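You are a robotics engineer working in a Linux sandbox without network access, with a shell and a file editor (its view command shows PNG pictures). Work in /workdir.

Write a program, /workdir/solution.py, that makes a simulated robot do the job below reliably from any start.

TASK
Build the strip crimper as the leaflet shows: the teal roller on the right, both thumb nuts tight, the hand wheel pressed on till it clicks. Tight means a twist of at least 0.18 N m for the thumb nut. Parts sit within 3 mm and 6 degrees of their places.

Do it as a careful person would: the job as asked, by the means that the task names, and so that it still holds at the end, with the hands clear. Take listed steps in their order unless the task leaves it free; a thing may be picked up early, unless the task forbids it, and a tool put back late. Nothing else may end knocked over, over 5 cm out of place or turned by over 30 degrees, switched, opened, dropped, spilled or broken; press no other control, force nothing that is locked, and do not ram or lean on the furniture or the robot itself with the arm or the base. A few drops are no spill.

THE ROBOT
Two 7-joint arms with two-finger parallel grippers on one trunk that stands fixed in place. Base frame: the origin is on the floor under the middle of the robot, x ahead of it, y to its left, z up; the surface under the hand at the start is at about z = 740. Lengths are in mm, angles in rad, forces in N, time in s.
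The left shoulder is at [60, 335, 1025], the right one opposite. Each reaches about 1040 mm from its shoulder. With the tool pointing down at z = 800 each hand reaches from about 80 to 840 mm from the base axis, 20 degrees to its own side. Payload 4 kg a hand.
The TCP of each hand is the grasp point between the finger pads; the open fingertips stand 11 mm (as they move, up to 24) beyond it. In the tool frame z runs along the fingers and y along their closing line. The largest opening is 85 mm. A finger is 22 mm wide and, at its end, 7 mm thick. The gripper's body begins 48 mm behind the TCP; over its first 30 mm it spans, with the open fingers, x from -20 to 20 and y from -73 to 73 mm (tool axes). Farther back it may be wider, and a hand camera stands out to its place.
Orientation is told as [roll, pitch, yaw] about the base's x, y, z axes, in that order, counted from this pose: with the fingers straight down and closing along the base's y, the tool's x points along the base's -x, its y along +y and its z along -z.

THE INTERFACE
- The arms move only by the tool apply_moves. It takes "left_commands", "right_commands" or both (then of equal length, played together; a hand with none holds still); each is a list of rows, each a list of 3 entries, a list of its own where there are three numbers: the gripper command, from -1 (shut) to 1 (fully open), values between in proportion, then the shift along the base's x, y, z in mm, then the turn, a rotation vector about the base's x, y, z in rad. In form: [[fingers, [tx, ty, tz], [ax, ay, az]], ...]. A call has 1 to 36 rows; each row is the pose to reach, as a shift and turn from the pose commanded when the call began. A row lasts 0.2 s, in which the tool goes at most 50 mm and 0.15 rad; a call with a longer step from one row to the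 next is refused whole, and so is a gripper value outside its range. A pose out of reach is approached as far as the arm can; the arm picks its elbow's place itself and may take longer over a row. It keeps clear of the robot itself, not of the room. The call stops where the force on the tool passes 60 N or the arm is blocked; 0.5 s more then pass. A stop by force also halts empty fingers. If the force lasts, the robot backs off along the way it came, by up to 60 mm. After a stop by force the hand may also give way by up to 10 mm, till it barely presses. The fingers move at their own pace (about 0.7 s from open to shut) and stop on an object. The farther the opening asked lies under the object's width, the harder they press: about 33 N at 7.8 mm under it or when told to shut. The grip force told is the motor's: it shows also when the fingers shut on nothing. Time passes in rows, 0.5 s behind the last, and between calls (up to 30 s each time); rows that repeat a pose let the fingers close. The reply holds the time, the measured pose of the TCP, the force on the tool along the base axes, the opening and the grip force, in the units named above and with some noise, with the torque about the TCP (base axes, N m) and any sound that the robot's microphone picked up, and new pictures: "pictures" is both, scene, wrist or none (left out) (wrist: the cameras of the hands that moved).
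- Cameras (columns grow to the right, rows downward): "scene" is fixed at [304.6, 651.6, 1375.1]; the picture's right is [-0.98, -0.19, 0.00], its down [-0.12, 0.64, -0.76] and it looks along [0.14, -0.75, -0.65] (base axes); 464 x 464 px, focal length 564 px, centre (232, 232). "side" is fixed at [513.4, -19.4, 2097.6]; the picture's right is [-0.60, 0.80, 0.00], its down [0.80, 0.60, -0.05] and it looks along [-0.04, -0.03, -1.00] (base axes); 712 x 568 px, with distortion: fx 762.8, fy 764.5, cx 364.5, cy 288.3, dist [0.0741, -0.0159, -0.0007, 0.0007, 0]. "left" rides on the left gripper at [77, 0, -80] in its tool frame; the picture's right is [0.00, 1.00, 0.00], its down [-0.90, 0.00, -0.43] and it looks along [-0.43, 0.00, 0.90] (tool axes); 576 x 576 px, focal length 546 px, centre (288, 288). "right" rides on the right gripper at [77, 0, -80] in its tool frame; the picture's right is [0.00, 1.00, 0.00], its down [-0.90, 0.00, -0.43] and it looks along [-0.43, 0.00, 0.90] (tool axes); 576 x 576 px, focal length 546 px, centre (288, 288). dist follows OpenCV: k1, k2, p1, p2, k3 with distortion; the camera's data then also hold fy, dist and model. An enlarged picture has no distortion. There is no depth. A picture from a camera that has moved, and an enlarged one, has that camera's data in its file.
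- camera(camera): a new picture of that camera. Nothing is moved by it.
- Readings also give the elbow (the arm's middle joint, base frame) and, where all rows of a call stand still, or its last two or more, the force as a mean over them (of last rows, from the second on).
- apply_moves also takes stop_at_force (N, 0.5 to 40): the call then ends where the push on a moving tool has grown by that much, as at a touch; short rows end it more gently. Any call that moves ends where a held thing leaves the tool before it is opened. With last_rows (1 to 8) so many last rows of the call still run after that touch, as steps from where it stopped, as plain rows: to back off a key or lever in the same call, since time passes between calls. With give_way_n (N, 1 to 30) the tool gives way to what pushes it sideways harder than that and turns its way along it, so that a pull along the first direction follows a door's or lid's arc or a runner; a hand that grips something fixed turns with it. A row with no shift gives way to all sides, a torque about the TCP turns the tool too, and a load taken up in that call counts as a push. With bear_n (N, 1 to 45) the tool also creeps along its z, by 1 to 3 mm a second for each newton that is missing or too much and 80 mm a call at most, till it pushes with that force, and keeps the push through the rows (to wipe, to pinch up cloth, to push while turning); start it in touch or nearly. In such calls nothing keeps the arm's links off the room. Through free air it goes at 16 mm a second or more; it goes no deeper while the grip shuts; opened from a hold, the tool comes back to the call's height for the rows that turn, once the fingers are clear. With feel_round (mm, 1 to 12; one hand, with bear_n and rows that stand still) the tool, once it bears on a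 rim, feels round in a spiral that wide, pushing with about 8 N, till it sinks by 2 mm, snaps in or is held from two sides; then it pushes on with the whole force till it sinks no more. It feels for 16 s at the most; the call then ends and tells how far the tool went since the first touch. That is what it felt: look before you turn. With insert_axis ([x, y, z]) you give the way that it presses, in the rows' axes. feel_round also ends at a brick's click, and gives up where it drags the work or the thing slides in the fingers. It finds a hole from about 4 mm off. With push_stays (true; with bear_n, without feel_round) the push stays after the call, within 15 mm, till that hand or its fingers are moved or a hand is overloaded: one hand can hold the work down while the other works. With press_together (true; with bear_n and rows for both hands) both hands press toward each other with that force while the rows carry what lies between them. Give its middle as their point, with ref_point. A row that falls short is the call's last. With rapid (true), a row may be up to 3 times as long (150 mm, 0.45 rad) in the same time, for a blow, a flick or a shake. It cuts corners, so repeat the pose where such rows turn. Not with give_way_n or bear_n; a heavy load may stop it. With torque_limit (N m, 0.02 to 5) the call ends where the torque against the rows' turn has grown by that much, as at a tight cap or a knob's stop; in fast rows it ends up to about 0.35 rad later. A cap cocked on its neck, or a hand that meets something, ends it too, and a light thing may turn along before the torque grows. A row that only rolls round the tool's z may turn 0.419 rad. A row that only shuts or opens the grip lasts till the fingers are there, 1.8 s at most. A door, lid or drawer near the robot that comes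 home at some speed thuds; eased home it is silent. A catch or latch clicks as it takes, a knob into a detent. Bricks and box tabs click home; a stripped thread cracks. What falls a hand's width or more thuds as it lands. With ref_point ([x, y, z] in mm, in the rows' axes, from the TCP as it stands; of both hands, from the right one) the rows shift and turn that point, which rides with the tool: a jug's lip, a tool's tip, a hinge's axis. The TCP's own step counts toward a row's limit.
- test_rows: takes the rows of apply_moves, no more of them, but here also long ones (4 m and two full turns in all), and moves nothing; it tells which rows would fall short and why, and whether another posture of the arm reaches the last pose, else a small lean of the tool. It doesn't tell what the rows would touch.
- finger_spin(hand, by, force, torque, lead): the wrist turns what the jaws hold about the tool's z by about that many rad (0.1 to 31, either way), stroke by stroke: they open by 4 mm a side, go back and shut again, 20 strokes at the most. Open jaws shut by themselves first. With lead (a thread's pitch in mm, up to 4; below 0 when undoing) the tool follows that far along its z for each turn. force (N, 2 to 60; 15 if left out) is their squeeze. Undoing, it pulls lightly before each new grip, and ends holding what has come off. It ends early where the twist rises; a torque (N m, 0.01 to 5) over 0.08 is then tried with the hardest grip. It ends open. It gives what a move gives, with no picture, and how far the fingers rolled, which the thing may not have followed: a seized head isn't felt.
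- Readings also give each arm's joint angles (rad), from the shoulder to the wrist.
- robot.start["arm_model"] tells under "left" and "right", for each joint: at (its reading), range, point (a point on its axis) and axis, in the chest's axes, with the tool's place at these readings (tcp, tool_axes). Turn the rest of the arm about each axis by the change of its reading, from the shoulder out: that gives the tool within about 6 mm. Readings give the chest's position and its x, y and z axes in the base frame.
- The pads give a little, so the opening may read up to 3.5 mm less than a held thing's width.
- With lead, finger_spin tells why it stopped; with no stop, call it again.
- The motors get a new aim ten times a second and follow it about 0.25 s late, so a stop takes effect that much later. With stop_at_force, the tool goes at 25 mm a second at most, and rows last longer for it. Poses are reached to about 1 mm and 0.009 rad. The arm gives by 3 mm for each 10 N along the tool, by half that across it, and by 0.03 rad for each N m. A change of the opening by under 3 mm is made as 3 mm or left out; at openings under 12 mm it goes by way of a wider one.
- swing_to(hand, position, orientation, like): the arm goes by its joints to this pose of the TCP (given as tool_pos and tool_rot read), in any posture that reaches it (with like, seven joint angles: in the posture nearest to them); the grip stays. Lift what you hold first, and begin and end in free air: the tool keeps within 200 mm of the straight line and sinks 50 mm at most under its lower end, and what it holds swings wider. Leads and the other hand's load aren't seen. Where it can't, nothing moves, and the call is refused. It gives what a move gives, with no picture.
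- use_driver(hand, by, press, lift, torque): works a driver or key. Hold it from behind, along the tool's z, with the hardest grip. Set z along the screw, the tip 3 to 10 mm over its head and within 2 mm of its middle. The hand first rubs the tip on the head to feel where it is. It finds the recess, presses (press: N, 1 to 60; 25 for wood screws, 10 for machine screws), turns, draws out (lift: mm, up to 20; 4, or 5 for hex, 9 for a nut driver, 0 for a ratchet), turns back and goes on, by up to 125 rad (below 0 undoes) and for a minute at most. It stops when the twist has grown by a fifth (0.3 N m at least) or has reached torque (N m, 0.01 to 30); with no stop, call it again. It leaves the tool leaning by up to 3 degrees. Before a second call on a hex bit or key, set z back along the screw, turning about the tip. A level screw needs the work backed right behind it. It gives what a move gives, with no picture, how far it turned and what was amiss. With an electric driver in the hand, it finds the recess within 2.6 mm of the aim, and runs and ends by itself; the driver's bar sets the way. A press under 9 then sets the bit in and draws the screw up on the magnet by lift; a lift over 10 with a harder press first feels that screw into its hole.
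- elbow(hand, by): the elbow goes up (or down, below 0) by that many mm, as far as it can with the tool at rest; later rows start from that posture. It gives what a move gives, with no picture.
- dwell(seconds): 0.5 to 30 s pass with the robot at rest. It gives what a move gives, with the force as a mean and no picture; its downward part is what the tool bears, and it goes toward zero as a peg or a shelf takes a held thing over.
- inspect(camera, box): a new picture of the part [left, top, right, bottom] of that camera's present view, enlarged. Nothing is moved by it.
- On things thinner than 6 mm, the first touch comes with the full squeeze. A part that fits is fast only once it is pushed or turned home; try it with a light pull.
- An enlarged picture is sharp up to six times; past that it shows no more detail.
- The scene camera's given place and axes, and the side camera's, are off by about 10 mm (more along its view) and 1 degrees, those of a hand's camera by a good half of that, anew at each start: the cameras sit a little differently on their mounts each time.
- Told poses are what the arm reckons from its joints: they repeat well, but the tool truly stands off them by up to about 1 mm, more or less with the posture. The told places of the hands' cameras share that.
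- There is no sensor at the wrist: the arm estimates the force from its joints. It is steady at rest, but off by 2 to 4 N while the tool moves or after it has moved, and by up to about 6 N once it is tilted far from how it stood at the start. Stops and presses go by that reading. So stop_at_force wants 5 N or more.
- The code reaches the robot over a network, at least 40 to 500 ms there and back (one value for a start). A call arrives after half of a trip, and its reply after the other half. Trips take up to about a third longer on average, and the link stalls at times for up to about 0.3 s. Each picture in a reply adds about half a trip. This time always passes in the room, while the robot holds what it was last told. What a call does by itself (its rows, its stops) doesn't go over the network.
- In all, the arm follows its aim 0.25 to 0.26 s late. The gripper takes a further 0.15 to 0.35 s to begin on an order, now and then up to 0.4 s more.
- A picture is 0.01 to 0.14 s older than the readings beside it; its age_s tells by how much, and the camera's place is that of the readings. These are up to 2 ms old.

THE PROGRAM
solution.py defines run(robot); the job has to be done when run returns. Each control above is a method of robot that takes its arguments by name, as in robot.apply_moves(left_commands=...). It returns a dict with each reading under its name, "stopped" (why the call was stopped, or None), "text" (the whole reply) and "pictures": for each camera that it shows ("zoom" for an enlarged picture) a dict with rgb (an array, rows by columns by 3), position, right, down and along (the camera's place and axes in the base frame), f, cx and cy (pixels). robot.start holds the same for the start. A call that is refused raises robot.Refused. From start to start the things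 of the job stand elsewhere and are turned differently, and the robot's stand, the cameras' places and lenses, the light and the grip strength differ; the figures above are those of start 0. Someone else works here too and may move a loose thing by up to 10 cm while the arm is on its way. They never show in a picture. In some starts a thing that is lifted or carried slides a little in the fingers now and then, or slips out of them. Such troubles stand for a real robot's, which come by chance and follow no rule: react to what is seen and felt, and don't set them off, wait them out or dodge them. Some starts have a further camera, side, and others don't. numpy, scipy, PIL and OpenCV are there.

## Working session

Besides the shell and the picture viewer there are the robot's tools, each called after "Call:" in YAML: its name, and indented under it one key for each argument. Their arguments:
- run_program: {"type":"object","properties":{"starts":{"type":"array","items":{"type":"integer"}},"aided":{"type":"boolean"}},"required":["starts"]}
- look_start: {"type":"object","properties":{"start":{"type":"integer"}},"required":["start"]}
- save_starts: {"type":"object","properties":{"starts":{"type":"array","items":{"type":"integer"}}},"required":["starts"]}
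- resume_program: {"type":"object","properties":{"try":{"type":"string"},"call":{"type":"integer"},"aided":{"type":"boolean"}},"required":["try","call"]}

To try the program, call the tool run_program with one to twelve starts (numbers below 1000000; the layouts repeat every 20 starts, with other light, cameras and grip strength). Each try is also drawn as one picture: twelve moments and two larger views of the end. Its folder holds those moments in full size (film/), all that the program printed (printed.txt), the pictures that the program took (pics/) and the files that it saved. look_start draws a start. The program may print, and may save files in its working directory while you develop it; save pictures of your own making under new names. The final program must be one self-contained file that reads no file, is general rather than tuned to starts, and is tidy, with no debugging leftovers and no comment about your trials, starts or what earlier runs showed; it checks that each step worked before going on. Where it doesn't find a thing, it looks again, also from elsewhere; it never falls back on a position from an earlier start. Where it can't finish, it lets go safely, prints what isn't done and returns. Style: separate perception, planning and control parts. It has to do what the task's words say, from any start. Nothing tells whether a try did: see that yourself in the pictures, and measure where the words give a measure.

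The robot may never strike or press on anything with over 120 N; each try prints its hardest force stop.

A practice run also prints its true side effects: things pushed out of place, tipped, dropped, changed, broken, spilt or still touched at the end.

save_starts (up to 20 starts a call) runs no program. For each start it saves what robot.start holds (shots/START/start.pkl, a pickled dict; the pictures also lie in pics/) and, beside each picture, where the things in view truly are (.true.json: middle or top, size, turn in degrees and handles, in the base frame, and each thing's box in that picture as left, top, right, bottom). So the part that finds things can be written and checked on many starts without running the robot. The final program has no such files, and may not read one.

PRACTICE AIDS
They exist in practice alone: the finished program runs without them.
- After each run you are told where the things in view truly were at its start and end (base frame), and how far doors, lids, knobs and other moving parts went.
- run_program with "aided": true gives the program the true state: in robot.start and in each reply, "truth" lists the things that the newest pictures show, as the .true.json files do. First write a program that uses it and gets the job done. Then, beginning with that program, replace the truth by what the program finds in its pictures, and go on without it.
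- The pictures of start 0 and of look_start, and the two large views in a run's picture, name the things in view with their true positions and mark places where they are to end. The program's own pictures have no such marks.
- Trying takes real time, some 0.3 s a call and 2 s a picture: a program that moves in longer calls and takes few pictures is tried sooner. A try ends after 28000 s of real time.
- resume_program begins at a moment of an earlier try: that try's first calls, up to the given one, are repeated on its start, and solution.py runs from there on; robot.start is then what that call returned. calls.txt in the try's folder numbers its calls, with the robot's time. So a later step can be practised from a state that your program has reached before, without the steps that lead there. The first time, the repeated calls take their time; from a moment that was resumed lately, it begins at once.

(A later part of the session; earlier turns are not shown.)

```bash
cd /workdir; ls; wc -l src/*.py; ls runs | tail -30; for s in 26 28; do echo == $s; ls runs/015_start$s | head -30; tail -n 15 runs/015_start$s/log.txt | cut -c1-220; cat runs/015_start$s/printed.txt | tail -n 10 | cut -c1-220; done
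```

```text
dev
pics
runs
shots
solution.py
src
start0
  178 src/a_geometry.py
  216 src/b_parts.py
  199 src/c_fitting.py
  145 src/d_survey.py
  199 src/e_finding.py
   83 src/f_arm.py
  316 src/g_planning.py
  181 src/h_hand.py
  178 src/i_rig.py
   99 src/j_handling.py
  224 src/k_job.py
 2018 total
009_start18
009_start19
009_start2
009_start3
009_start4
009_start5
009_start7
010_start1
010_start2
011_start0
011_start3
011_start4
011_start6
011_start7
011_start8
012_start3
013_start3
014_start3
015_start20
015_start21
015_start22
015_start24
015_start25
015_start26
015_start27
015_start28
015_start29
015_start30
015_start31
015_start33
== 26
calls.txt
d002_part_teal-roller.jpg
d002_part_teal-roller.pkl
d003_part_plate.jpg
d003_part_plate.pkl
film
film.png
log.txt
pics
printed.txt
s001.pkl
solution.py
state_14.pkl
[8 16s] mount 0.86 59.2
[13 26s] mount 0.87 59.2
[14 28s] ===== left axle pin
[44 73s] SURVEY s001
[44 73s] fixtures [('leaflet', [630.0, -170.0], -96), ('roller board', [452.0, 83.0], -93), ('frame board', [450.0, -431.0], 90), ('base', [486.0, -178.0], -86)]
[44 73s] sightings teal roller [[453, 1]]
[48 81s] d002 part teal roller 0.78 [452.6  -0.3 772. ] tilt 0.1 ERR [-0.4 -1.3  1. ] truetilt 0
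[48 81s] sightings plate [[520, -432], [520, -405]]
[53 93s] d003 part plate 0.90 [ 515.3 -430.9  763.1] tilt 0.4 ERR [ 0.3 -0.9  1.1] truetilt 0
[53 93s] sightings guide [[293, 82], [387, 141]]
== 28
calls.txt
d002_part_teal-roller.jpg
d002_part_teal-roller.pkl
d003_part_plate.jpg
d003_part_plate.pkl
d004_part_guide.jpg
d004_part_guide.pkl
d005_part_guide.jpg
d005_part_guide.pkl
d006_part_wheel.jpg
d006_part_wheel.pkl
d007_part_yellow-roller.jpg
d007_part_yellow-roller.pkl
d008_part_nut.jpg
d008_part_nut.pkl
d009_part_nut.jpg
d009_part_nut.pkl
film
film.png
log.txt
pics
printed.txt
s001.pkl
solution.py
state_9.pkl
[42 52s] fixtures [('leaflet', [622.0, -22.0], -89), ('roller board', [439.0, 230.0], -90), ('frame board', [450.0, -280.0], 90), ('base', [461.0, -10.0], -67)]
[42 52s] sightings teal roller [[432, 285]]
[47 70s] d002 part teal roller 0.74 [433.  283.7 771.8] tilt 0.2 ERR [-1.  -0.3  0.8] truetilt 0
[47 70s] sightings plate [[519, -283], [518, -244]]
[52 78s] d003 part plate 0.93 [ 514.7 -280.8  763. ] tilt 0.1 ERR [-0.3 -0.8  1. ] truetilt 0
[52 78s] sightings guide [[623, 218], [370, 281]]
[57 87s] d004 part guide 0.68 [623.8 217.4 759.2] tilt 0.8 ERR [-1.2 -0.6  0.2] truetilt 0
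[61 92s] d005 part guide 0.63 [369.9 278.9 767.5] tilt 0.4 ERR [-1.1 -1.1  0.5] truetilt 0
[61 92s] sightings wheel [[302, -348]]
[67 101s] d006 part wheel 0.88 [ 301.9 -347.6  752.3] tilt 0.1 ERR [-0.1 -0.6  1.3] truetilt 0
[67 101s] sightings yellow roller [[512, 387], [287, -145], [303, -199]]
[73 110s] d007 part yellow roller 0.80 [513.7 385.5 751.4] tilt 0.3 ERR [-1.3 -0.5  0.4] truetilt 0
[73 110s] sightings nut [[286, -146], [303, -201]]
[78 118s] d008 part nut 0.82 [ 286.9 -148.1  746.8] tilt 0.7 ERR [-0.1 -1.1  0.8] truetilt 0
[83 124s] d009 part nut 0.73 [ 302.7 -201.6  747.8] tilt 0.3 ERR [-0.3 -0.6  1.8] truetilt 0
```

```bash
cd /workdir; cat src/a_geometry.py src/b_parts.py src/c_fitting.py
```

```text
"""Builds the strip crimper with a two-armed robot.

Parts are found by colour in the hand cameras' pictures and measured by fitting
edge models to enlarged views. Lengths are in mm, angles in rad, forces in N.
"""
from contextlib import contextmanager
from dataclasses import dataclass
from functools import cache, cached_property

import cv2
import numpy as np
from scipy.spatial.transform import Rotation

# =============================================================================
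# Geometry
# =============================================================================

X, Y, Z = np.eye(3)


def unit(v):
    v = np.asarray(v, float)
    return v / (np.linalg.norm(v, axis=-1, keepdims=True) + 1e-12)


def turn(vector):
    return Rotation.from_rotvec(vector).as_matrix()


def turn_vector(matrix):
    return Rotation.from_matrix(matrix).as_rotvec()


def frame(place=(0, 0, 0), axes=np.eye(3)):
    pose = np.eye(4)
    pose[:3, :3], pose[:3, 3] = axes, place
    return pose


def inverse(pose):
    return frame(-pose[:3, :3].T @ pose[:3, 3], pose[:3, :3].T)


def carry(pose, points):
    return np.asarray(points, float) @ pose[:3, :3].T + pose[:3, 3]


def shifted(pose, by):
    return frame(pose[:3, 3] + by, pose[:3, :3])


def turned(pose, vector, about=None):
    about = pose[:3, 3] if about is None else about
    rotation = turn(vector)
    return frame(about + rotation @ (pose[:3, 3] - about), rotation @ pose[:3, :3])


def angle_between(a, b):
    return float(np.arccos(np.clip(unit(a) @ unit(b), -1, 1)))


def turn_onto(a, b):
    """The shortest turn that takes direction a to direction b."""
    axis = np.cross(a, b)
    if np.linalg.norm(axis) < 1e-9:
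        axis = np.cross(a, X if abs(unit(a)[0]) < 0.9 else Y)
    return unit(axis) * angle_between(a, b)


def heading(direction):
    return float(np.arctan2(direction[1], direction[0]))


def wrap(angle, period=2 * np.pi):
    return (angle + period / 2) % period - period / 2


class Shape:
    """A rigid model: sample points on its edges, and triangles that hide things."""

    def __init__(self):
        self.points, self.tangents = np.zeros((0, 3)), np.zeros((0, 3))
        self.normals, self.sharp = np.zeros((0, 2, 3)), np.zeros(0, bool)
        self.triangles = np.zeros((0, 3, 3))

    def add_edges(self, starts, ends, normals, sharp, spacing):
        counts = np.maximum(1, np.round(np.linalg.norm(ends - starts, axis=1) / spacing)).astype(int)
        index = np.repeat(np.arange(len(counts)), counts)
        share = np.concatenate([(np.arange(n) + 0.5) / n for n in counts])[:, None]
        self.points = np.vstack([self.points, starts[index] + share * (ends - starts)[index]])
        self.tangents = np.vstack([self.tangents, unit(ends - starts)[index]])
        self.normals = np.vstack([self.normals, normals[index]])
        self.sharp = np.concatenate([self.sharp, sharp[index]])

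    def loft(self, rings, spacing=1.5, crease=0.45):
        """Adds a solid through anticlockwise rings, given from the bottom outward and up."""
        rings = np.asarray(rings, float)
        a, d = rings[:-1], rings[1:]
        b, c = np.roll(a, -1, 1), np.roll(d, -1, 1)
        faces = unit(np.cross(c - a, d - b))
        triangles = np.concatenate([np.stack([a, b, c], 2), np.stack([a, c, d], 2)]).reshape(-1, 3, 3)
        area = np.linalg.norm(np.cross(*(triangles[:, 1:] - triangles[:, :1]).transpose(1, 0, 2)), axis=1)
        self.triangles = np.vstack([self.triangles, triangles[area > 1e-6]])
        for starts, ends, one, other in ((a, b, np.roll(faces, 1, 0), faces), (a, d, np.roll(faces, 1, 1), faces)):
            starts, ends, one, other = (v.reshape(-1, 3) for v in (starts, ends, one, other))
            bend = (one * other).sum(1)
            real = (np.linalg.norm(ends - starts, axis=1) > 1e-6) & (bend < 0.9999)
            self.add_edges(starts[real], ends[real], np.stack([one, other], 1)[real],
                           bend[real] < np.cos(crease), spacing)
        return self

    def lathe(self, profile, centre=(0, 0), sides=36, **options):
        """Adds a turned solid from (radius, z) pairs; a radius may be an outline."""
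        circle = round_outline(np.ones(sides))
        rings = []
        for radius, z in profile:
            outline = radius * circle if np.isscalar(radius) else radius
            rings.append(np.c_[outline + centre, np.full(len(outline), z)])
        return self.loft(rings, **options)

    def box(self, size, bottom, top, centre=(0, 0), **options):
        outline = rectangle(*size)
        return self.lathe([(0 * outline, bottom), (outline, bottom), (outline, top), (0 * outline, top)],
                          centre, **options)

    def mark(self, outline, z, facing=1, spacing=1.0):
        """Adds the rim of an opening in a level face."""
        starts = np.c_[outline, np.full(len(outline), z)]
        self.add_edges(starts, np.roll(starts, -1, 0), np.tile(facing * Z, (len(starts), 2, 1)),
                       np.ones(len(starts), bool), spacing)
        return self

    @cached_property
    def surface(self):
        """Points spread evenly over the faces, and their normals."""
        count, (a, b, c) = 300, self.triangles.transpose(1, 0, 2)
        normals = np.cross(b - a, c - a)
        total = np.cumsum(np.linalg.norm(normals, axis=1))
        index = np.searchsorted(total, (np.arange(count) + 0.5) * total[-1] / count)
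        shares = np.random.default_rng(0).dirichlet((1, 1, 1), count)
        return (self.triangles[index] * shares[..., None]).sum(1), unit(normals[index])

    def visible_edges(self, pose, eye, screens=()):
        """Indices of the edge points seen from eye; screens are triangles in the base frame."""
        local_eye = carry(inverse(pose), eye)
        front = np.einsum('nkj,nj->nk', self.normals, local_eye - self.points) > 0
        drawn = np.flatnonzero((self.sharp & front.any(1)) | (front[:, 0] != front[:, 1]))
        lifted = self.points[drawn] + 0.08 * unit(self.normals[drawn].sum(1))
        seen = ~hidden(lifted, local_eye, self.triangles)
        for triangles in screens:
            seen &= ~hidden(carry(pose, lifted), eye, triangles)
        return drawn[seen]


def round_outline(radii, angles=None):
    angles = np.arange(len(radii)) * 2 * np.pi / len(radii) if angles is None else angles
    return np.c_[radii * np.cos(angles), radii * np.sin(angles)]


def circle(radius, centre=(0, 0), sides=32):
    return round_outline(np.full(sides, float(radius))) + centre


def rectangle(length, width, centre=(0, 0)):
    return np.array([[1, -1], [1, 1], [-1, 1], [-1, -1]]) * (length / 2, width / 2) + centre


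def hidden(points, eye, triangles):
    """Which points lie behind any of the triangles as seen from eye."""
    if not len(triangles) or not len(points):
        return np.zeros(len(points), bool)
    a, b, c = (triangles - eye).transpose(1, 0, 2)
    volume = (np.cross(a, b) * c).sum(1)
    facing = volume < -1e-9
    rays = (points - eye).astype(np.float32)
    shares = [rays @ (np.cross(p, q)[facing] / volume[facing, None]).T.astype(np.float32)
              for p, q in ((a, b), (b, c), (c, a))]
    return ((shares[0] >= 0) & (shares[1] >= 0) & (shares[2] >= 0) & (sum(shares) > 1.0005)).any(1)
# =============================================================================
# Models of the gripper and of the things on the table
# =============================================================================

TABLE = 740.0
OPENINGS = (0, 12.2, 25.2, 42.3, 64.4, 85)
FINGER_COMMANDS = (-1, -0.7, -0.4, 0, 0.5, 1)
PAD_WIDTH, PAD_LENGTH, PAD_THICKNESS = 22.0, 37.5, 6.6
CAMERA_MOUNT = frame((77, 0, -80), np.array([Y, unit([-0.9029, 0, -0.4298]), unit([-0.4298, 0, 0.9029])]).T)
DOWN = np.diag([-1.0, 1.0, -1.0])

BASE_HEIGHT, AXLE_X, STUD_X, STUD_TOP, POCKET_Y = 24.0, 17.3, 58.0, 45.0, 36.0
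PIN_TOP, NECK_TOP, POCKET_DEPTH = 33.0, 51.0, 15.0
TOOTH_PITCH = 2 * np.pi / 14
LEAFLET_WIDTH, LEAFLET_RUN, LEAFLET_RISE = 420.0, 145.0, 263.0
HOLDER_PLACES = ((-60, 70, 32), (-15, 70, 32))


def fingertip(opening):
    """How far the fingertips stand beyond the TCP."""
    return np.sqrt(57.15 ** 2 - ((opening - 11.3) / 2) ** 2) - 32.25


def pad_outline(tip):
    corner, arc = 4.85, np.linspace(0, np.pi / 2, 5)
    side = np.vstack([[PAD_WIDTH / 2, tip - PAD_LENGTH],
                      np.c_[PAD_WIDTH / 2 - corner * (1 - np.cos(arc)), tip - corner * (1 - np.sin(arc))]])
    return np.vstack([side, side[::-1] * (-1, 1)])


def finger_pads(opening):
    tip = fingertip(opening)
    outline = pad_outline(tip)
    middle = 0 * outline + (0, tip - 10)
    inner, rubber, outer = opening / 2 + np.array([0, 1.5, PAD_THICKNESS])
    shape = Shape()
    for low, high in ((inner, rubber), (rubber, outer), (-rubber, -inner), (-outer, -rubber)):
        shape.loft([np.insert(ring, 1, y, axis=1)
                    for ring, y in ((middle, high), (outline, high), (outline, low), (middle, low))])
    return shape


def finger_screen(opening):
    """Triangles, in the tool frame, round all of the fingers that the camera sees."""
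    tip, shape = fingertip(opening), Shape()
    for side in (-1, 1):
        for bottom, top, thickness in ((-PAD_LENGTH, 0.3, PAD_THICKNESS + 0.5), (-PAD_LENGTH, -8, 14), (-70, -30, 30)):
            shape.box((PAD_WIDTH + 0.6, thickness), tip + bottom, tip + top,
                      (0, side * (opening + thickness - 0.5) / 2), spacing=100)
    return shape.triangles


def box_surface(low, high, spacing):
    grid = np.stack(np.meshgrid(*(np.linspace(a, b, int((b - a) / spacing) + 2) for a, b in zip(low, high))), -1)
    return grid[((grid == low) | (grid == high)).any(-1)]


@cache
def gripper_points(opening, grip_width):
    """Points on the fingers, and on the rest of the hand, as they close from an opening to a width."""
    tip, inner, half = fingertip(grip_width), opening / 2, PAD_WIDTH / 2
    ends = np.vstack([pad_outline(tip), [(x, tip) for x in (-3, 0, 3)]])
    fingers = np.vstack([*(np.insert(ends, 1, y, axis=1) for y in np.linspace(grip_width / 2, inner + PAD_THICKNESS, 6)),
                         box_surface((-half, inner, tip - 36), (half, inner + 13.5, tip - 10), 4)])
    links = box_surface((-19, inner - 4, -48), (19, inner + 30, tip - 36), 10)
    body = [box_surface(low, high, 12) for low, high in (
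        ((-20, -73, -78), (20, 73, -44)), ((-45, -52, -190), (45, 52, -78)), ((-66, -32, -150), (-35, 32, -90)),
        ((40, -22, -120), (106, 22, -66)), ((40, -49, -190), (91, 49, -135)), ((-46, -46, -350), (46, 46, -190)))]
    return np.vstack([fingers, fingers * (1, -1, 1)]), np.vstack([links, links * (1, -1, 1), *body])


def roller_shape(bottom, necked):
    angles = TOOTH_PITCH * np.arange(14)[:, None] + [-0.133, -0.036, 0.036, 0.133]
    teeth, top = round_outline(np.tile([14.65, 18.5, 18.5, 14.65], 14), angles.ravel()), bottom + 22
    shape = Shape().lathe([(0 * teeth, bottom), (teeth, bottom), (teeth, top), (0 * teeth, top)])
    shape.mark(circle(4.3), bottom, -1)
    if necked:
        return shape.lathe([(0, top), (8, top), (8, top + 23.5), (6.5, top + 25), (0, top + 25)])
    return shape.mark(circle(4.3), top)


def guide_shape():
    shape = Shape().box((23.5, 11.6), -18.7, 2.1)
    return shape.box((10.5, 11.6), 2.1, 18.7, (6.5, 0)).box((10.5, 11.6), 2.1, 18.7, (-6.5, 0))


def plate_shape():
    shape = Shape().box((144.3, 32.3), -2.5, 2.5)
    for x, radius in ((-STUD_X, 3.3), (-AXLE_X, 4.3), (AXLE_X, 8.35), (STUD_X, 3.3)):
        shape.mark(circle(radius, (x, 0)), 2.5).mark(circle(radius, (x, 0)), -2.5, -1)
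    return shape


def wheel_shape():
    rim = round_outline(19.5 + 0.8 * np.cos(9 * np.arange(54) * 2 * np.pi / 54))
    return Shape().lathe([(0 * rim, -11), (12 * unit(rim), -11), (12 * unit(rim), -3), (rim, -3), (rim, 9),
                          (0.872 * rim, 11), (0 * rim, 11)], crease=0.7).mark(circle(8.2), -11, -1)


def base_shape():
    """The crimper's base; its origin is the middle of the top, and x runs to the right."""
    shape = Shape().box((156, 106), -18, 0, spacing=3).box((160, 110), -BASE_HEIGHT, -18, spacing=6)
    for side in (-1, 1):
        shape.mark(circle(4.3, (side * AXLE_X, 0)), 0).mark(rectangle(24.6, 12.6, (0, side * POCKET_Y)), 0)
        shape.lathe([(0, 0), (3, 0), (3, STUD_TOP - 1), (2, STUD_TOP), (0, STUD_TOP)], (side * STUD_X, 0), 16, spacing=3)
    return shape


def leaflet_shape():
    """The origin is the middle of the leaflet's lower edge, and y runs away from the robot."""
    side = np.array([[0, 0], [LEAFLET_RUN, LEAFLET_RISE], [LEAFLET_RUN + 3, LEAFLET_RISE - 2], [3, 0]])
    middle, half = 0 * side + side.mean(0), LEAFLET_WIDTH / 2
    return Shape().loft([np.insert(ring, 0, x, axis=1) for ring, x in
                         ((middle, half), (side, half), (side, -half), (middle, -half))], spacing=6)


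def board_shape(fixtures):
    shape = Shape().box((200, 220), 0, 8, spacing=5)
    for size, top, centre in fixtures:
        shape.box(size, 8, top, centre, spacing=3)
    return shape


def tube_shape(radius, half_height, bore, outer_chamfer, inner_chamfer):
    upper = [(radius, half_height - outer_chamfer), (radius - outer_chamfer, half_height),
             (bore + inner_chamfer, half_height), (bore, half_height - inner_chamfer)]
    lower = [(r, -z) for r, z in upper[::-1]]
    return Shape().lathe([*lower, *upper, lower[0]])


SHAPES = {
    'base': base_shape(),
    'leaflet': leaflet_shape(),
    'board': board_shape([]),
    'roller board': board_shape([((85, 30), 22, (-37.5, 70)), ((58, 10), 16, (53, 70))]),
    'frame board': board_shape([((9, 54), 20, (-38, 65)), ((9, 54), 20, (38, 65))]),
    'pin': Shape().lathe([(0, -24), (2.9, -24), (4, -22.5), (4, 22.5), (2.9, 24), (0, 24)], sides=24),
    'washer': tube_shape(12, 2, 4.4, 0.4, 0.5),
    'yellow roller': roller_shape(-11, False),
    'teal roller': roller_shape(-23.5, True),
    'guide': guide_shape(),
    'spacer': tube_shape(8, 13.5, 3.4, 0.4, 0.8),
    'plate': plate_shape(),
    'nut': Shape().lathe([(3.3, -6.5), (7, -6.5), (7, -2.5), (13.1, -2.5), (13.1, 6.5), (3.3, 6.5), (3.3, -6.5)]),
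    'wheel': wheel_shape()}


def all_round(count, width, phase=0.0, cost=0.0):
    return tuple((phase + 2 * np.pi * n / count, width, cost) for n in range(count))


@dataclass(frozen=True)
class Kind:
    """A kind of part. Its origin is its middle, and z points up once it is built in."""
    name: str
    colour: str
    areas: tuple      # least and greatest size of its patch in a picture
    height: float
    period: float     # the turn after which it looks the same; 0 if round
    reversible: bool
    grips: tuple      # each: the tool's yaw, the width held, a cost
    band: tuple       # the stretch of z that the pads may hold
    tip: float        # the z down to which the fingertips should reach
    lean: float       # how far the tool may lean from the part's axis when building it in

    @property
    def shape(self):
        return SHAPES[self.name]


ROLLER_GRIPS = all_round(14, 36.3) + all_round(14, 37, TOOTH_PITCH / 2, 1.5)
KINDS = {kind.name: kind for kind in (
    Kind('pin', 'steel', (150, 400), 48, 0, True, all_round(24, 8), (-22, 22), 6, 1.4),
    Kind('washer', 'white', (350, 480), 4, 0, True, all_round(24, 24), (-2, 2), -4.0, 0),
    Kind('yellow roller', 'golden', (850, 1400), 22, TOOTH_PITCH, True, ROLLER_GRIPS, (-11, 11), -5, 0.45),
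    Kind('teal roller', 'teal', (900, 1550), 47, TOOTH_PITCH, False, ROLLER_GRIPS, (-23.5, -1.5), -16, 0.45),
    Kind('guide', 'red', (290, 1050), 38, np.pi, False,
         all_round(2, 24, np.pi / 2) + all_round(2, 12, 0, 1.0), (-18, 18), 1, 0.45),
    Kind('spacer', 'black', (200, 480), 27, 0, True, all_round(24, 16), (-13, 13), -3, 0.45),
    Kind('plate', 'blue', (3200, 4700), 5, 2 * np.pi, True, all_round(2, 32.3), (-2.5, 2.5), -3.8, 0),
    Kind('nut', 'golden', (300, 600), 13, 0, False, all_round(24, 26), (-2.5, 6.5), -2, 0),
    Kind('wheel', 'orange', (750, 1350), 22, 2 * np.pi / 9, False, all_round(18, 39.4, np.pi / 18), (-3, 9), -3, 0))}


@dataclass(frozen=True)
class Seat:
    """A part's place in the crimper, in the frame of the base."""
    label: str
    kind: Kind
    x: float
    y: float
    floor: float      # the height of the part's underside when it is home
    mouth: float      # the height at which it first meets the crimper
    slack: float = 0  # how far above its place it may be let go
    catch: float = 0  # how far above its place it rests until it is screwed or pressed on
    push: float = 6   # the force with which it is put on

    def pose(self, spin=0.0, rise=0.0):
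        return frame((self.x, self.y, self.floor + self.kind.height / 2 + rise), turn(spin * Z))


STEPS = (
    Seat('left axle pin', KINDS['pin'], -AXLE_X, 0, PIN_TOP - 48, 0, slack=2),
    Seat('right axle pin', KINDS['pin'], AXLE_X, 0, PIN_TOP - 48, 0, slack=2),
    Seat('left washer', KINDS['washer'], -AXLE_X, 0, 0, PIN_TOP, slack=3),
    Seat('right washer', KINDS['washer'], AXLE_X, 0, 0, PIN_TOP, slack=3),
    Seat('yellow roller', KINDS['yellow roller'], -AXLE_X, 0, 4, PIN_TOP, slack=3),
    Seat('teal roller', KINDS['teal roller'], AXLE_X, 0, 4, PIN_TOP, slack=3),
    Seat('far strip guide', KINDS['guide'], 0, POCKET_Y, -POCKET_DEPTH, 0),
    Seat('near strip guide', KINDS['guide'], 0, -POCKET_Y, -POCKET_DEPTH, 0),
    Seat('left spacer', KINDS['spacer'], -STUD_X, 0, 0, STUD_TOP, slack=3),
    Seat('right spacer', KINDS['spacer'], STUD_X, 0, 0, STUD_TOP, slack=3),
    Seat('top plate', KINDS['plate'], 0, 0, 27, NECK_TOP, slack=2),
    Seat('left thumb nut', KINDS['nut'], -STUD_X, 0, 32, STUD_TOP, slack=1, catch=6.5),
    Seat('right thumb nut', KINDS['nut'], STUD_X, 0, 32, STUD_TOP, slack=1, catch=6.5),
    Seat('hand wheel', KINDS['wheel'], AXLE_X, 0, 41, NECK_TOP, slack=2, catch=1.5, push=22))
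# =============================================================================
# Perception: pictures and edge fitting
# =============================================================================

class Picture:
    """A hand camera's picture; `mount_error` is shared with the hand and refined by calibration."""

    def __init__(self, data, mount_error, tint):
        axes = Rotation.from_matrix(np.array([data['right'], data['down'], data['along']]).T).as_matrix()
        self.told = frame(data['position'], axes)
        self.tool = self.told @ inverse(CAMERA_MOUNT)
        self.mount_error, self.tint = mount_error, tint
        self.rgb = np.asarray(data['rgb'])
        self.focal, self.centre = float(data['f']), np.array([data['cx'], data['cy']]) - 0.5
        self.lab = cv2.cvtColor(self.rgb.astype(np.float32) / 255, cv2.COLOR_RGB2Lab)
        self.screens = []
        self.blurs, self.edge_maps = {}, {}

    @property
    def pose(self):
        return self.told @ self.mount_error

    @property
    def eye(self):
        return self.pose[:3, 3]

    @cached_property
    def masks(self):
        return colour_masks(self)

    def project(self, points):
        local = carry(inverse(self.pose), points)
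        return self.centre + self.focal * local[..., :2] / np.maximum(local[..., 2:], 1.0)

    def ray(self, pixels):
        flat = (np.asarray(pixels, float) - self.centre) / self.focal
        return np.concatenate([flat, np.ones_like(flat[..., :1])], -1) @ self.pose[:3, :3].T

    def on_level(self, pixels, z):
        ray = self.ray(pixels)
        return self.eye + ray * (z - self.eye[2]) / np.minimum(ray[..., 2:], -1e-3)

    def scale(self, point):
        """Pixels per mm at that point."""
        return self.focal / max(carry(inverse(self.pose), point)[2], 1.0)

    def contains(self, pixels, margin=2):
        return ((pixels > margin) & (pixels < np.array(self.rgb.shape[1::-1]) - 1 - margin)).all(-1)

    def shows(self, point):
        return bool(self.contains(self.project(point), 15)
                    and not any(hidden(point[None], self.eye, triangles)[0] for triangles in self.screens))

    def silhouette(self, solids):
        """The pixels on or just beside any of these sets of triangles."""
        covered = np.zeros(self.rgb.shape[:2], np.uint8)
        for triangles in solids:
            for corners in self.project(triangles):
                cv2.fillConvexPoly(covered, corners.round().astype(np.int32), 1)
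        return cv2.dilate(covered, np.ones((5, 5), np.uint8)) > 0

    def sample(self, pixels, blur):
        blur = round(2 ** (round(2 * np.log2(blur)) / 2), 2)
        if blur not in self.blurs:
            self.blurs[blur] = cv2.GaussianBlur(self.lab, (0, 0), blur)
        grid = pixels.reshape(len(pixels), -1, 2).astype(np.float32)
        colours = cv2.remap(self.blurs[blur], grid, None, cv2.INTER_LINEAR, borderMode=cv2.BORDER_REPLICATE)
        return colours.reshape(pixels.shape[:-1] + (3,))

    def edge_map(self, shrink):
        """How clear an edge runs across each of eight directions, in the picture shrunk that many times."""
        if shrink not in self.edge_maps:
            small = cv2.GaussianBlur(self.lab, (0, 0), 0.8 * shrink)[::shrink, ::shrink]
            by_column, by_row = (cv2.Sobel(small, -1, *order, scale=0.4) for order in ((1, 0), (0, 1)))
            slopes = np.array([np.linalg.norm(np.float32(np.cos(a)) * by_column + np.float32(np.sin(a)) * by_row, axis=2)
                               for a in np.arange(8) * np.pi / 8])
            clear = np.maximum(slopes - 1.2 * np.roll(slopes, 4, 0) - 1.0, 0)
            self.edge_maps[shrink] = clear / (clear + 8.0)
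        return self.edge_maps[shrink]

    def outline(self, shape, pose, screens=()):
        """The shape's edge points that this picture shows: indices, pixels and directions along the edges."""
        index = shape.visible_edges(pose, self.eye, [*self.screens, *screens])
        points = carry(pose, shape.points[index])
        pixels = self.project(points)
        along = self.project(points + 0.1 * shape.tangents[index] @ pose[:3, :3].T) - pixels
        usable = self.contains(pixels) & (np.linalg.norm(along, axis=1) > 0.02 * self.scale(pose[:3, 3]))
        return index[usable], pixels[usable], unit(along[usable])


class EdgeMatch:
    """A shape's visible edge points, each paired with the best picture edge within `reach` mm."""

    STEPS = 8
    COMMON_ERROR = 0.03  # the part of the misfits that does not average out

    def __init__(self, picture, shape, pose, reach, screens=()):
        self.picture = picture
        self.scale = picture.scale(pose[:3, 3])
        self.index, pixels, along = picture.outline(shape, pose, screens)
        self.pixels, self.local = pixels, shape.points[self.index]
        self.across = along[:, ::-1] * (1, -1)
        self.step = max(0.4, reach * self.scale / self.STEPS)
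        self.offsets, self.weights = np.zeros(len(pixels)), np.zeros(len(pixels))
        if len(pixels):
            self.search(pixels, along)
        self.targets = pixels + self.offsets[:, None] * self.across

    def search(self, pixels, along):
        steps = np.arange(-self.STEPS - 2, self.STEPS + 3)
        blur = max(0.8, 0.6 * self.step)
        stride = max(1.2, 1.2 * self.step)
        grid = (pixels[:, None, None] + self.step * steps[None, :, None, None] * self.across[:, None, None]
                + stride * np.array([-1, 0, 1])[None, None, :, None] * along[:, None, None])
        colours = self.picture.sample(grid, blur)
        to_contrast = 2.5 * np.hypot(blur, 1.0)
        slope = (colours[:, 2:] - colours[:, :-2]).mean(2) / (2 * self.step)
        drift = (colours[:, 1:-1, 2] - colours[:, 1:-1, 0]) / (2 * stride)
        strength = to_contrast * np.linalg.norm(slope, axis=2)
        askew = to_contrast * np.linalg.norm(drift, axis=2)[:, 1:-1]
        before, here, after = strength[:, :-2], strength[:, 1:-1], strength[:, 2:]
        clear = np.maximum(here - 1.5 * askew - 1.0, 0) * ((here >= before) & (here > after))
        merit = clear / (clear + 8.0)
        best = (merit * np.exp(-(steps[2:-2] / (0.8 * self.STEPS)) ** 2)).argmax(1)
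        pick = np.arange(len(pixels)), best
        bend = np.minimum(before[pick] - 2 * here[pick] + after[pick], -1e-6)
        self.offsets = self.step * (steps[2:-2][best] + np.clip(0.5 * (before[pick] - after[pick]) / bend, -1, 1))
        self.weights = merit[pick]

    def equations(self, pose, spread):
        """Misfits in mm, their weights, and their gradients by each point's place."""
        points = carry(pose, self.local)
        camera = self.picture.pose
        local = carry(inverse(camera), points)
        misfit = ((self.picture.project(points) - self.targets) * self.across).sum(1) / self.scale
        gradient = np.c_[self.across, -(self.across * local[:, :2]).sum(1) / local[:, 2]]
        gradient = gradient * (self.picture.focal / self.scale / local[:, 2:]) @ camera[:3, :3].T
        spread = max(spread, 0.5 / self.scale)
        variance = spread ** 2 + self.weights.sum() * self.COMMON_ERROR ** 2
        return points, misfit, self.weights / (1 + (misfit / spread) ** 2) ** 2 / variance, gradient

    def support(self, tolerance):
        """For each point, how well a picture edge within the tolerance backs it (0 to 1)."""
        tolerance = max(tolerance * self.scale, 1.0)
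        return np.minimum(1.0, 1.6 * self.weights) * np.exp(-(self.offsets / tolerance) ** 2)

    def extents(self):
        """For each point, the share that it has to itself of its little square of the picture."""
        squares = np.floor(self.pixels / (1.5 * self.scale)) @ (1, 1000)
        _, square, counts = np.unique(squares, return_inverse=True, return_counts=True)
        return 1 / counts[square]


def deviation(pose, reference):
    """The shift and the turn, in base axes, from the reference to the pose."""
    return np.array([(pose - reference)[:3, 3], turn_vector(pose[:3, :3] @ reference[:3, :3].T)])


def fit_pose(pictures, shape, start, doubt, reaches, screens=(), axes=None):
    """Fits a shape's pose; doubt holds the start's six standard deviations, in its own or the given axes."""
    pose, axes = start, start[:3, :3] if axes is None else axes
    stiffness = np.diag(1 / np.asarray(doubt, float) ** 2)
    for reach in reaches:
        matches = [EdgeMatch(picture, shape, pose, reach, screens) for picture in pictures]
        for spread in (0.8 * reach, 0.5 * reach, 0.3 * reach):
            normal, side = stiffness.copy(), -stiffness @ (deviation(pose, start) @ axes).ravel()
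            for match in matches:
                points, misfit, weights, gradient = match.equations(pose, spread)
                jacobian = np.c_[gradient @ axes, np.cross(points - pose[:3, 3], gradient) @ axes]
                normal += jacobian.T @ (jacobian * weights[:, None])
                side -= jacobian.T @ (misfit * weights)
            step = np.linalg.solve(normal, side)
            pose = shifted(turned(pose, axes @ step[3:]), axes @ step[:3])
    return pose


def edge_score(pictures, shape, pose, tolerance=0.3, screens=()):
    """The share of the shape's visible edges that the pictures confirm."""
    support = np.concatenate([EdgeMatch(picture, shape, pose, 2 * tolerance, screens).support(tolerance)
                              for picture in pictures])
    return float(support.sum() / (len(support) + 5))


def search_shift(picture, shape, pose, span, grain, screens=()):
    """Slides the shape's outline over the picture by up to `span` mm; gives the best score and ray."""
    scale = picture.scale(pose[:3, 3])
    shrink = max(1, round(grain * scale))
    reach = int(span * scale / shrink) + 1
    maps = picture.edge_map(shrink)
    _, pixels, along = picture.outline(shape, pose, screens)
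    every = len(pixels) // 150 + 1
    directions = np.round(np.arctan2(-along[:, 0], along[:, 1]) * 8 / np.pi).astype(int) % 8
    total = np.zeros((2 * reach + 1, 2 * reach + 1), np.float32)
    for (column, row), direction in zip(np.round(pixels[::every] / shrink).astype(int) - reach, directions[::every]):
        patch = maps[direction, max(row, 0):row + 2 * reach + 1, max(column, 0):column + 2 * reach + 1]
        total[max(-row, 0):, max(-column, 0):][:patch.shape[0], :patch.shape[1]] += patch
    best = np.array(np.unravel_index(total.argmax(), total.shape))[::-1]
    ray = picture.ray(picture.project(pose[:3, 3]) + shrink * (best - reach))
    return total.max() / (len(pixels) / every + 5), ray
```

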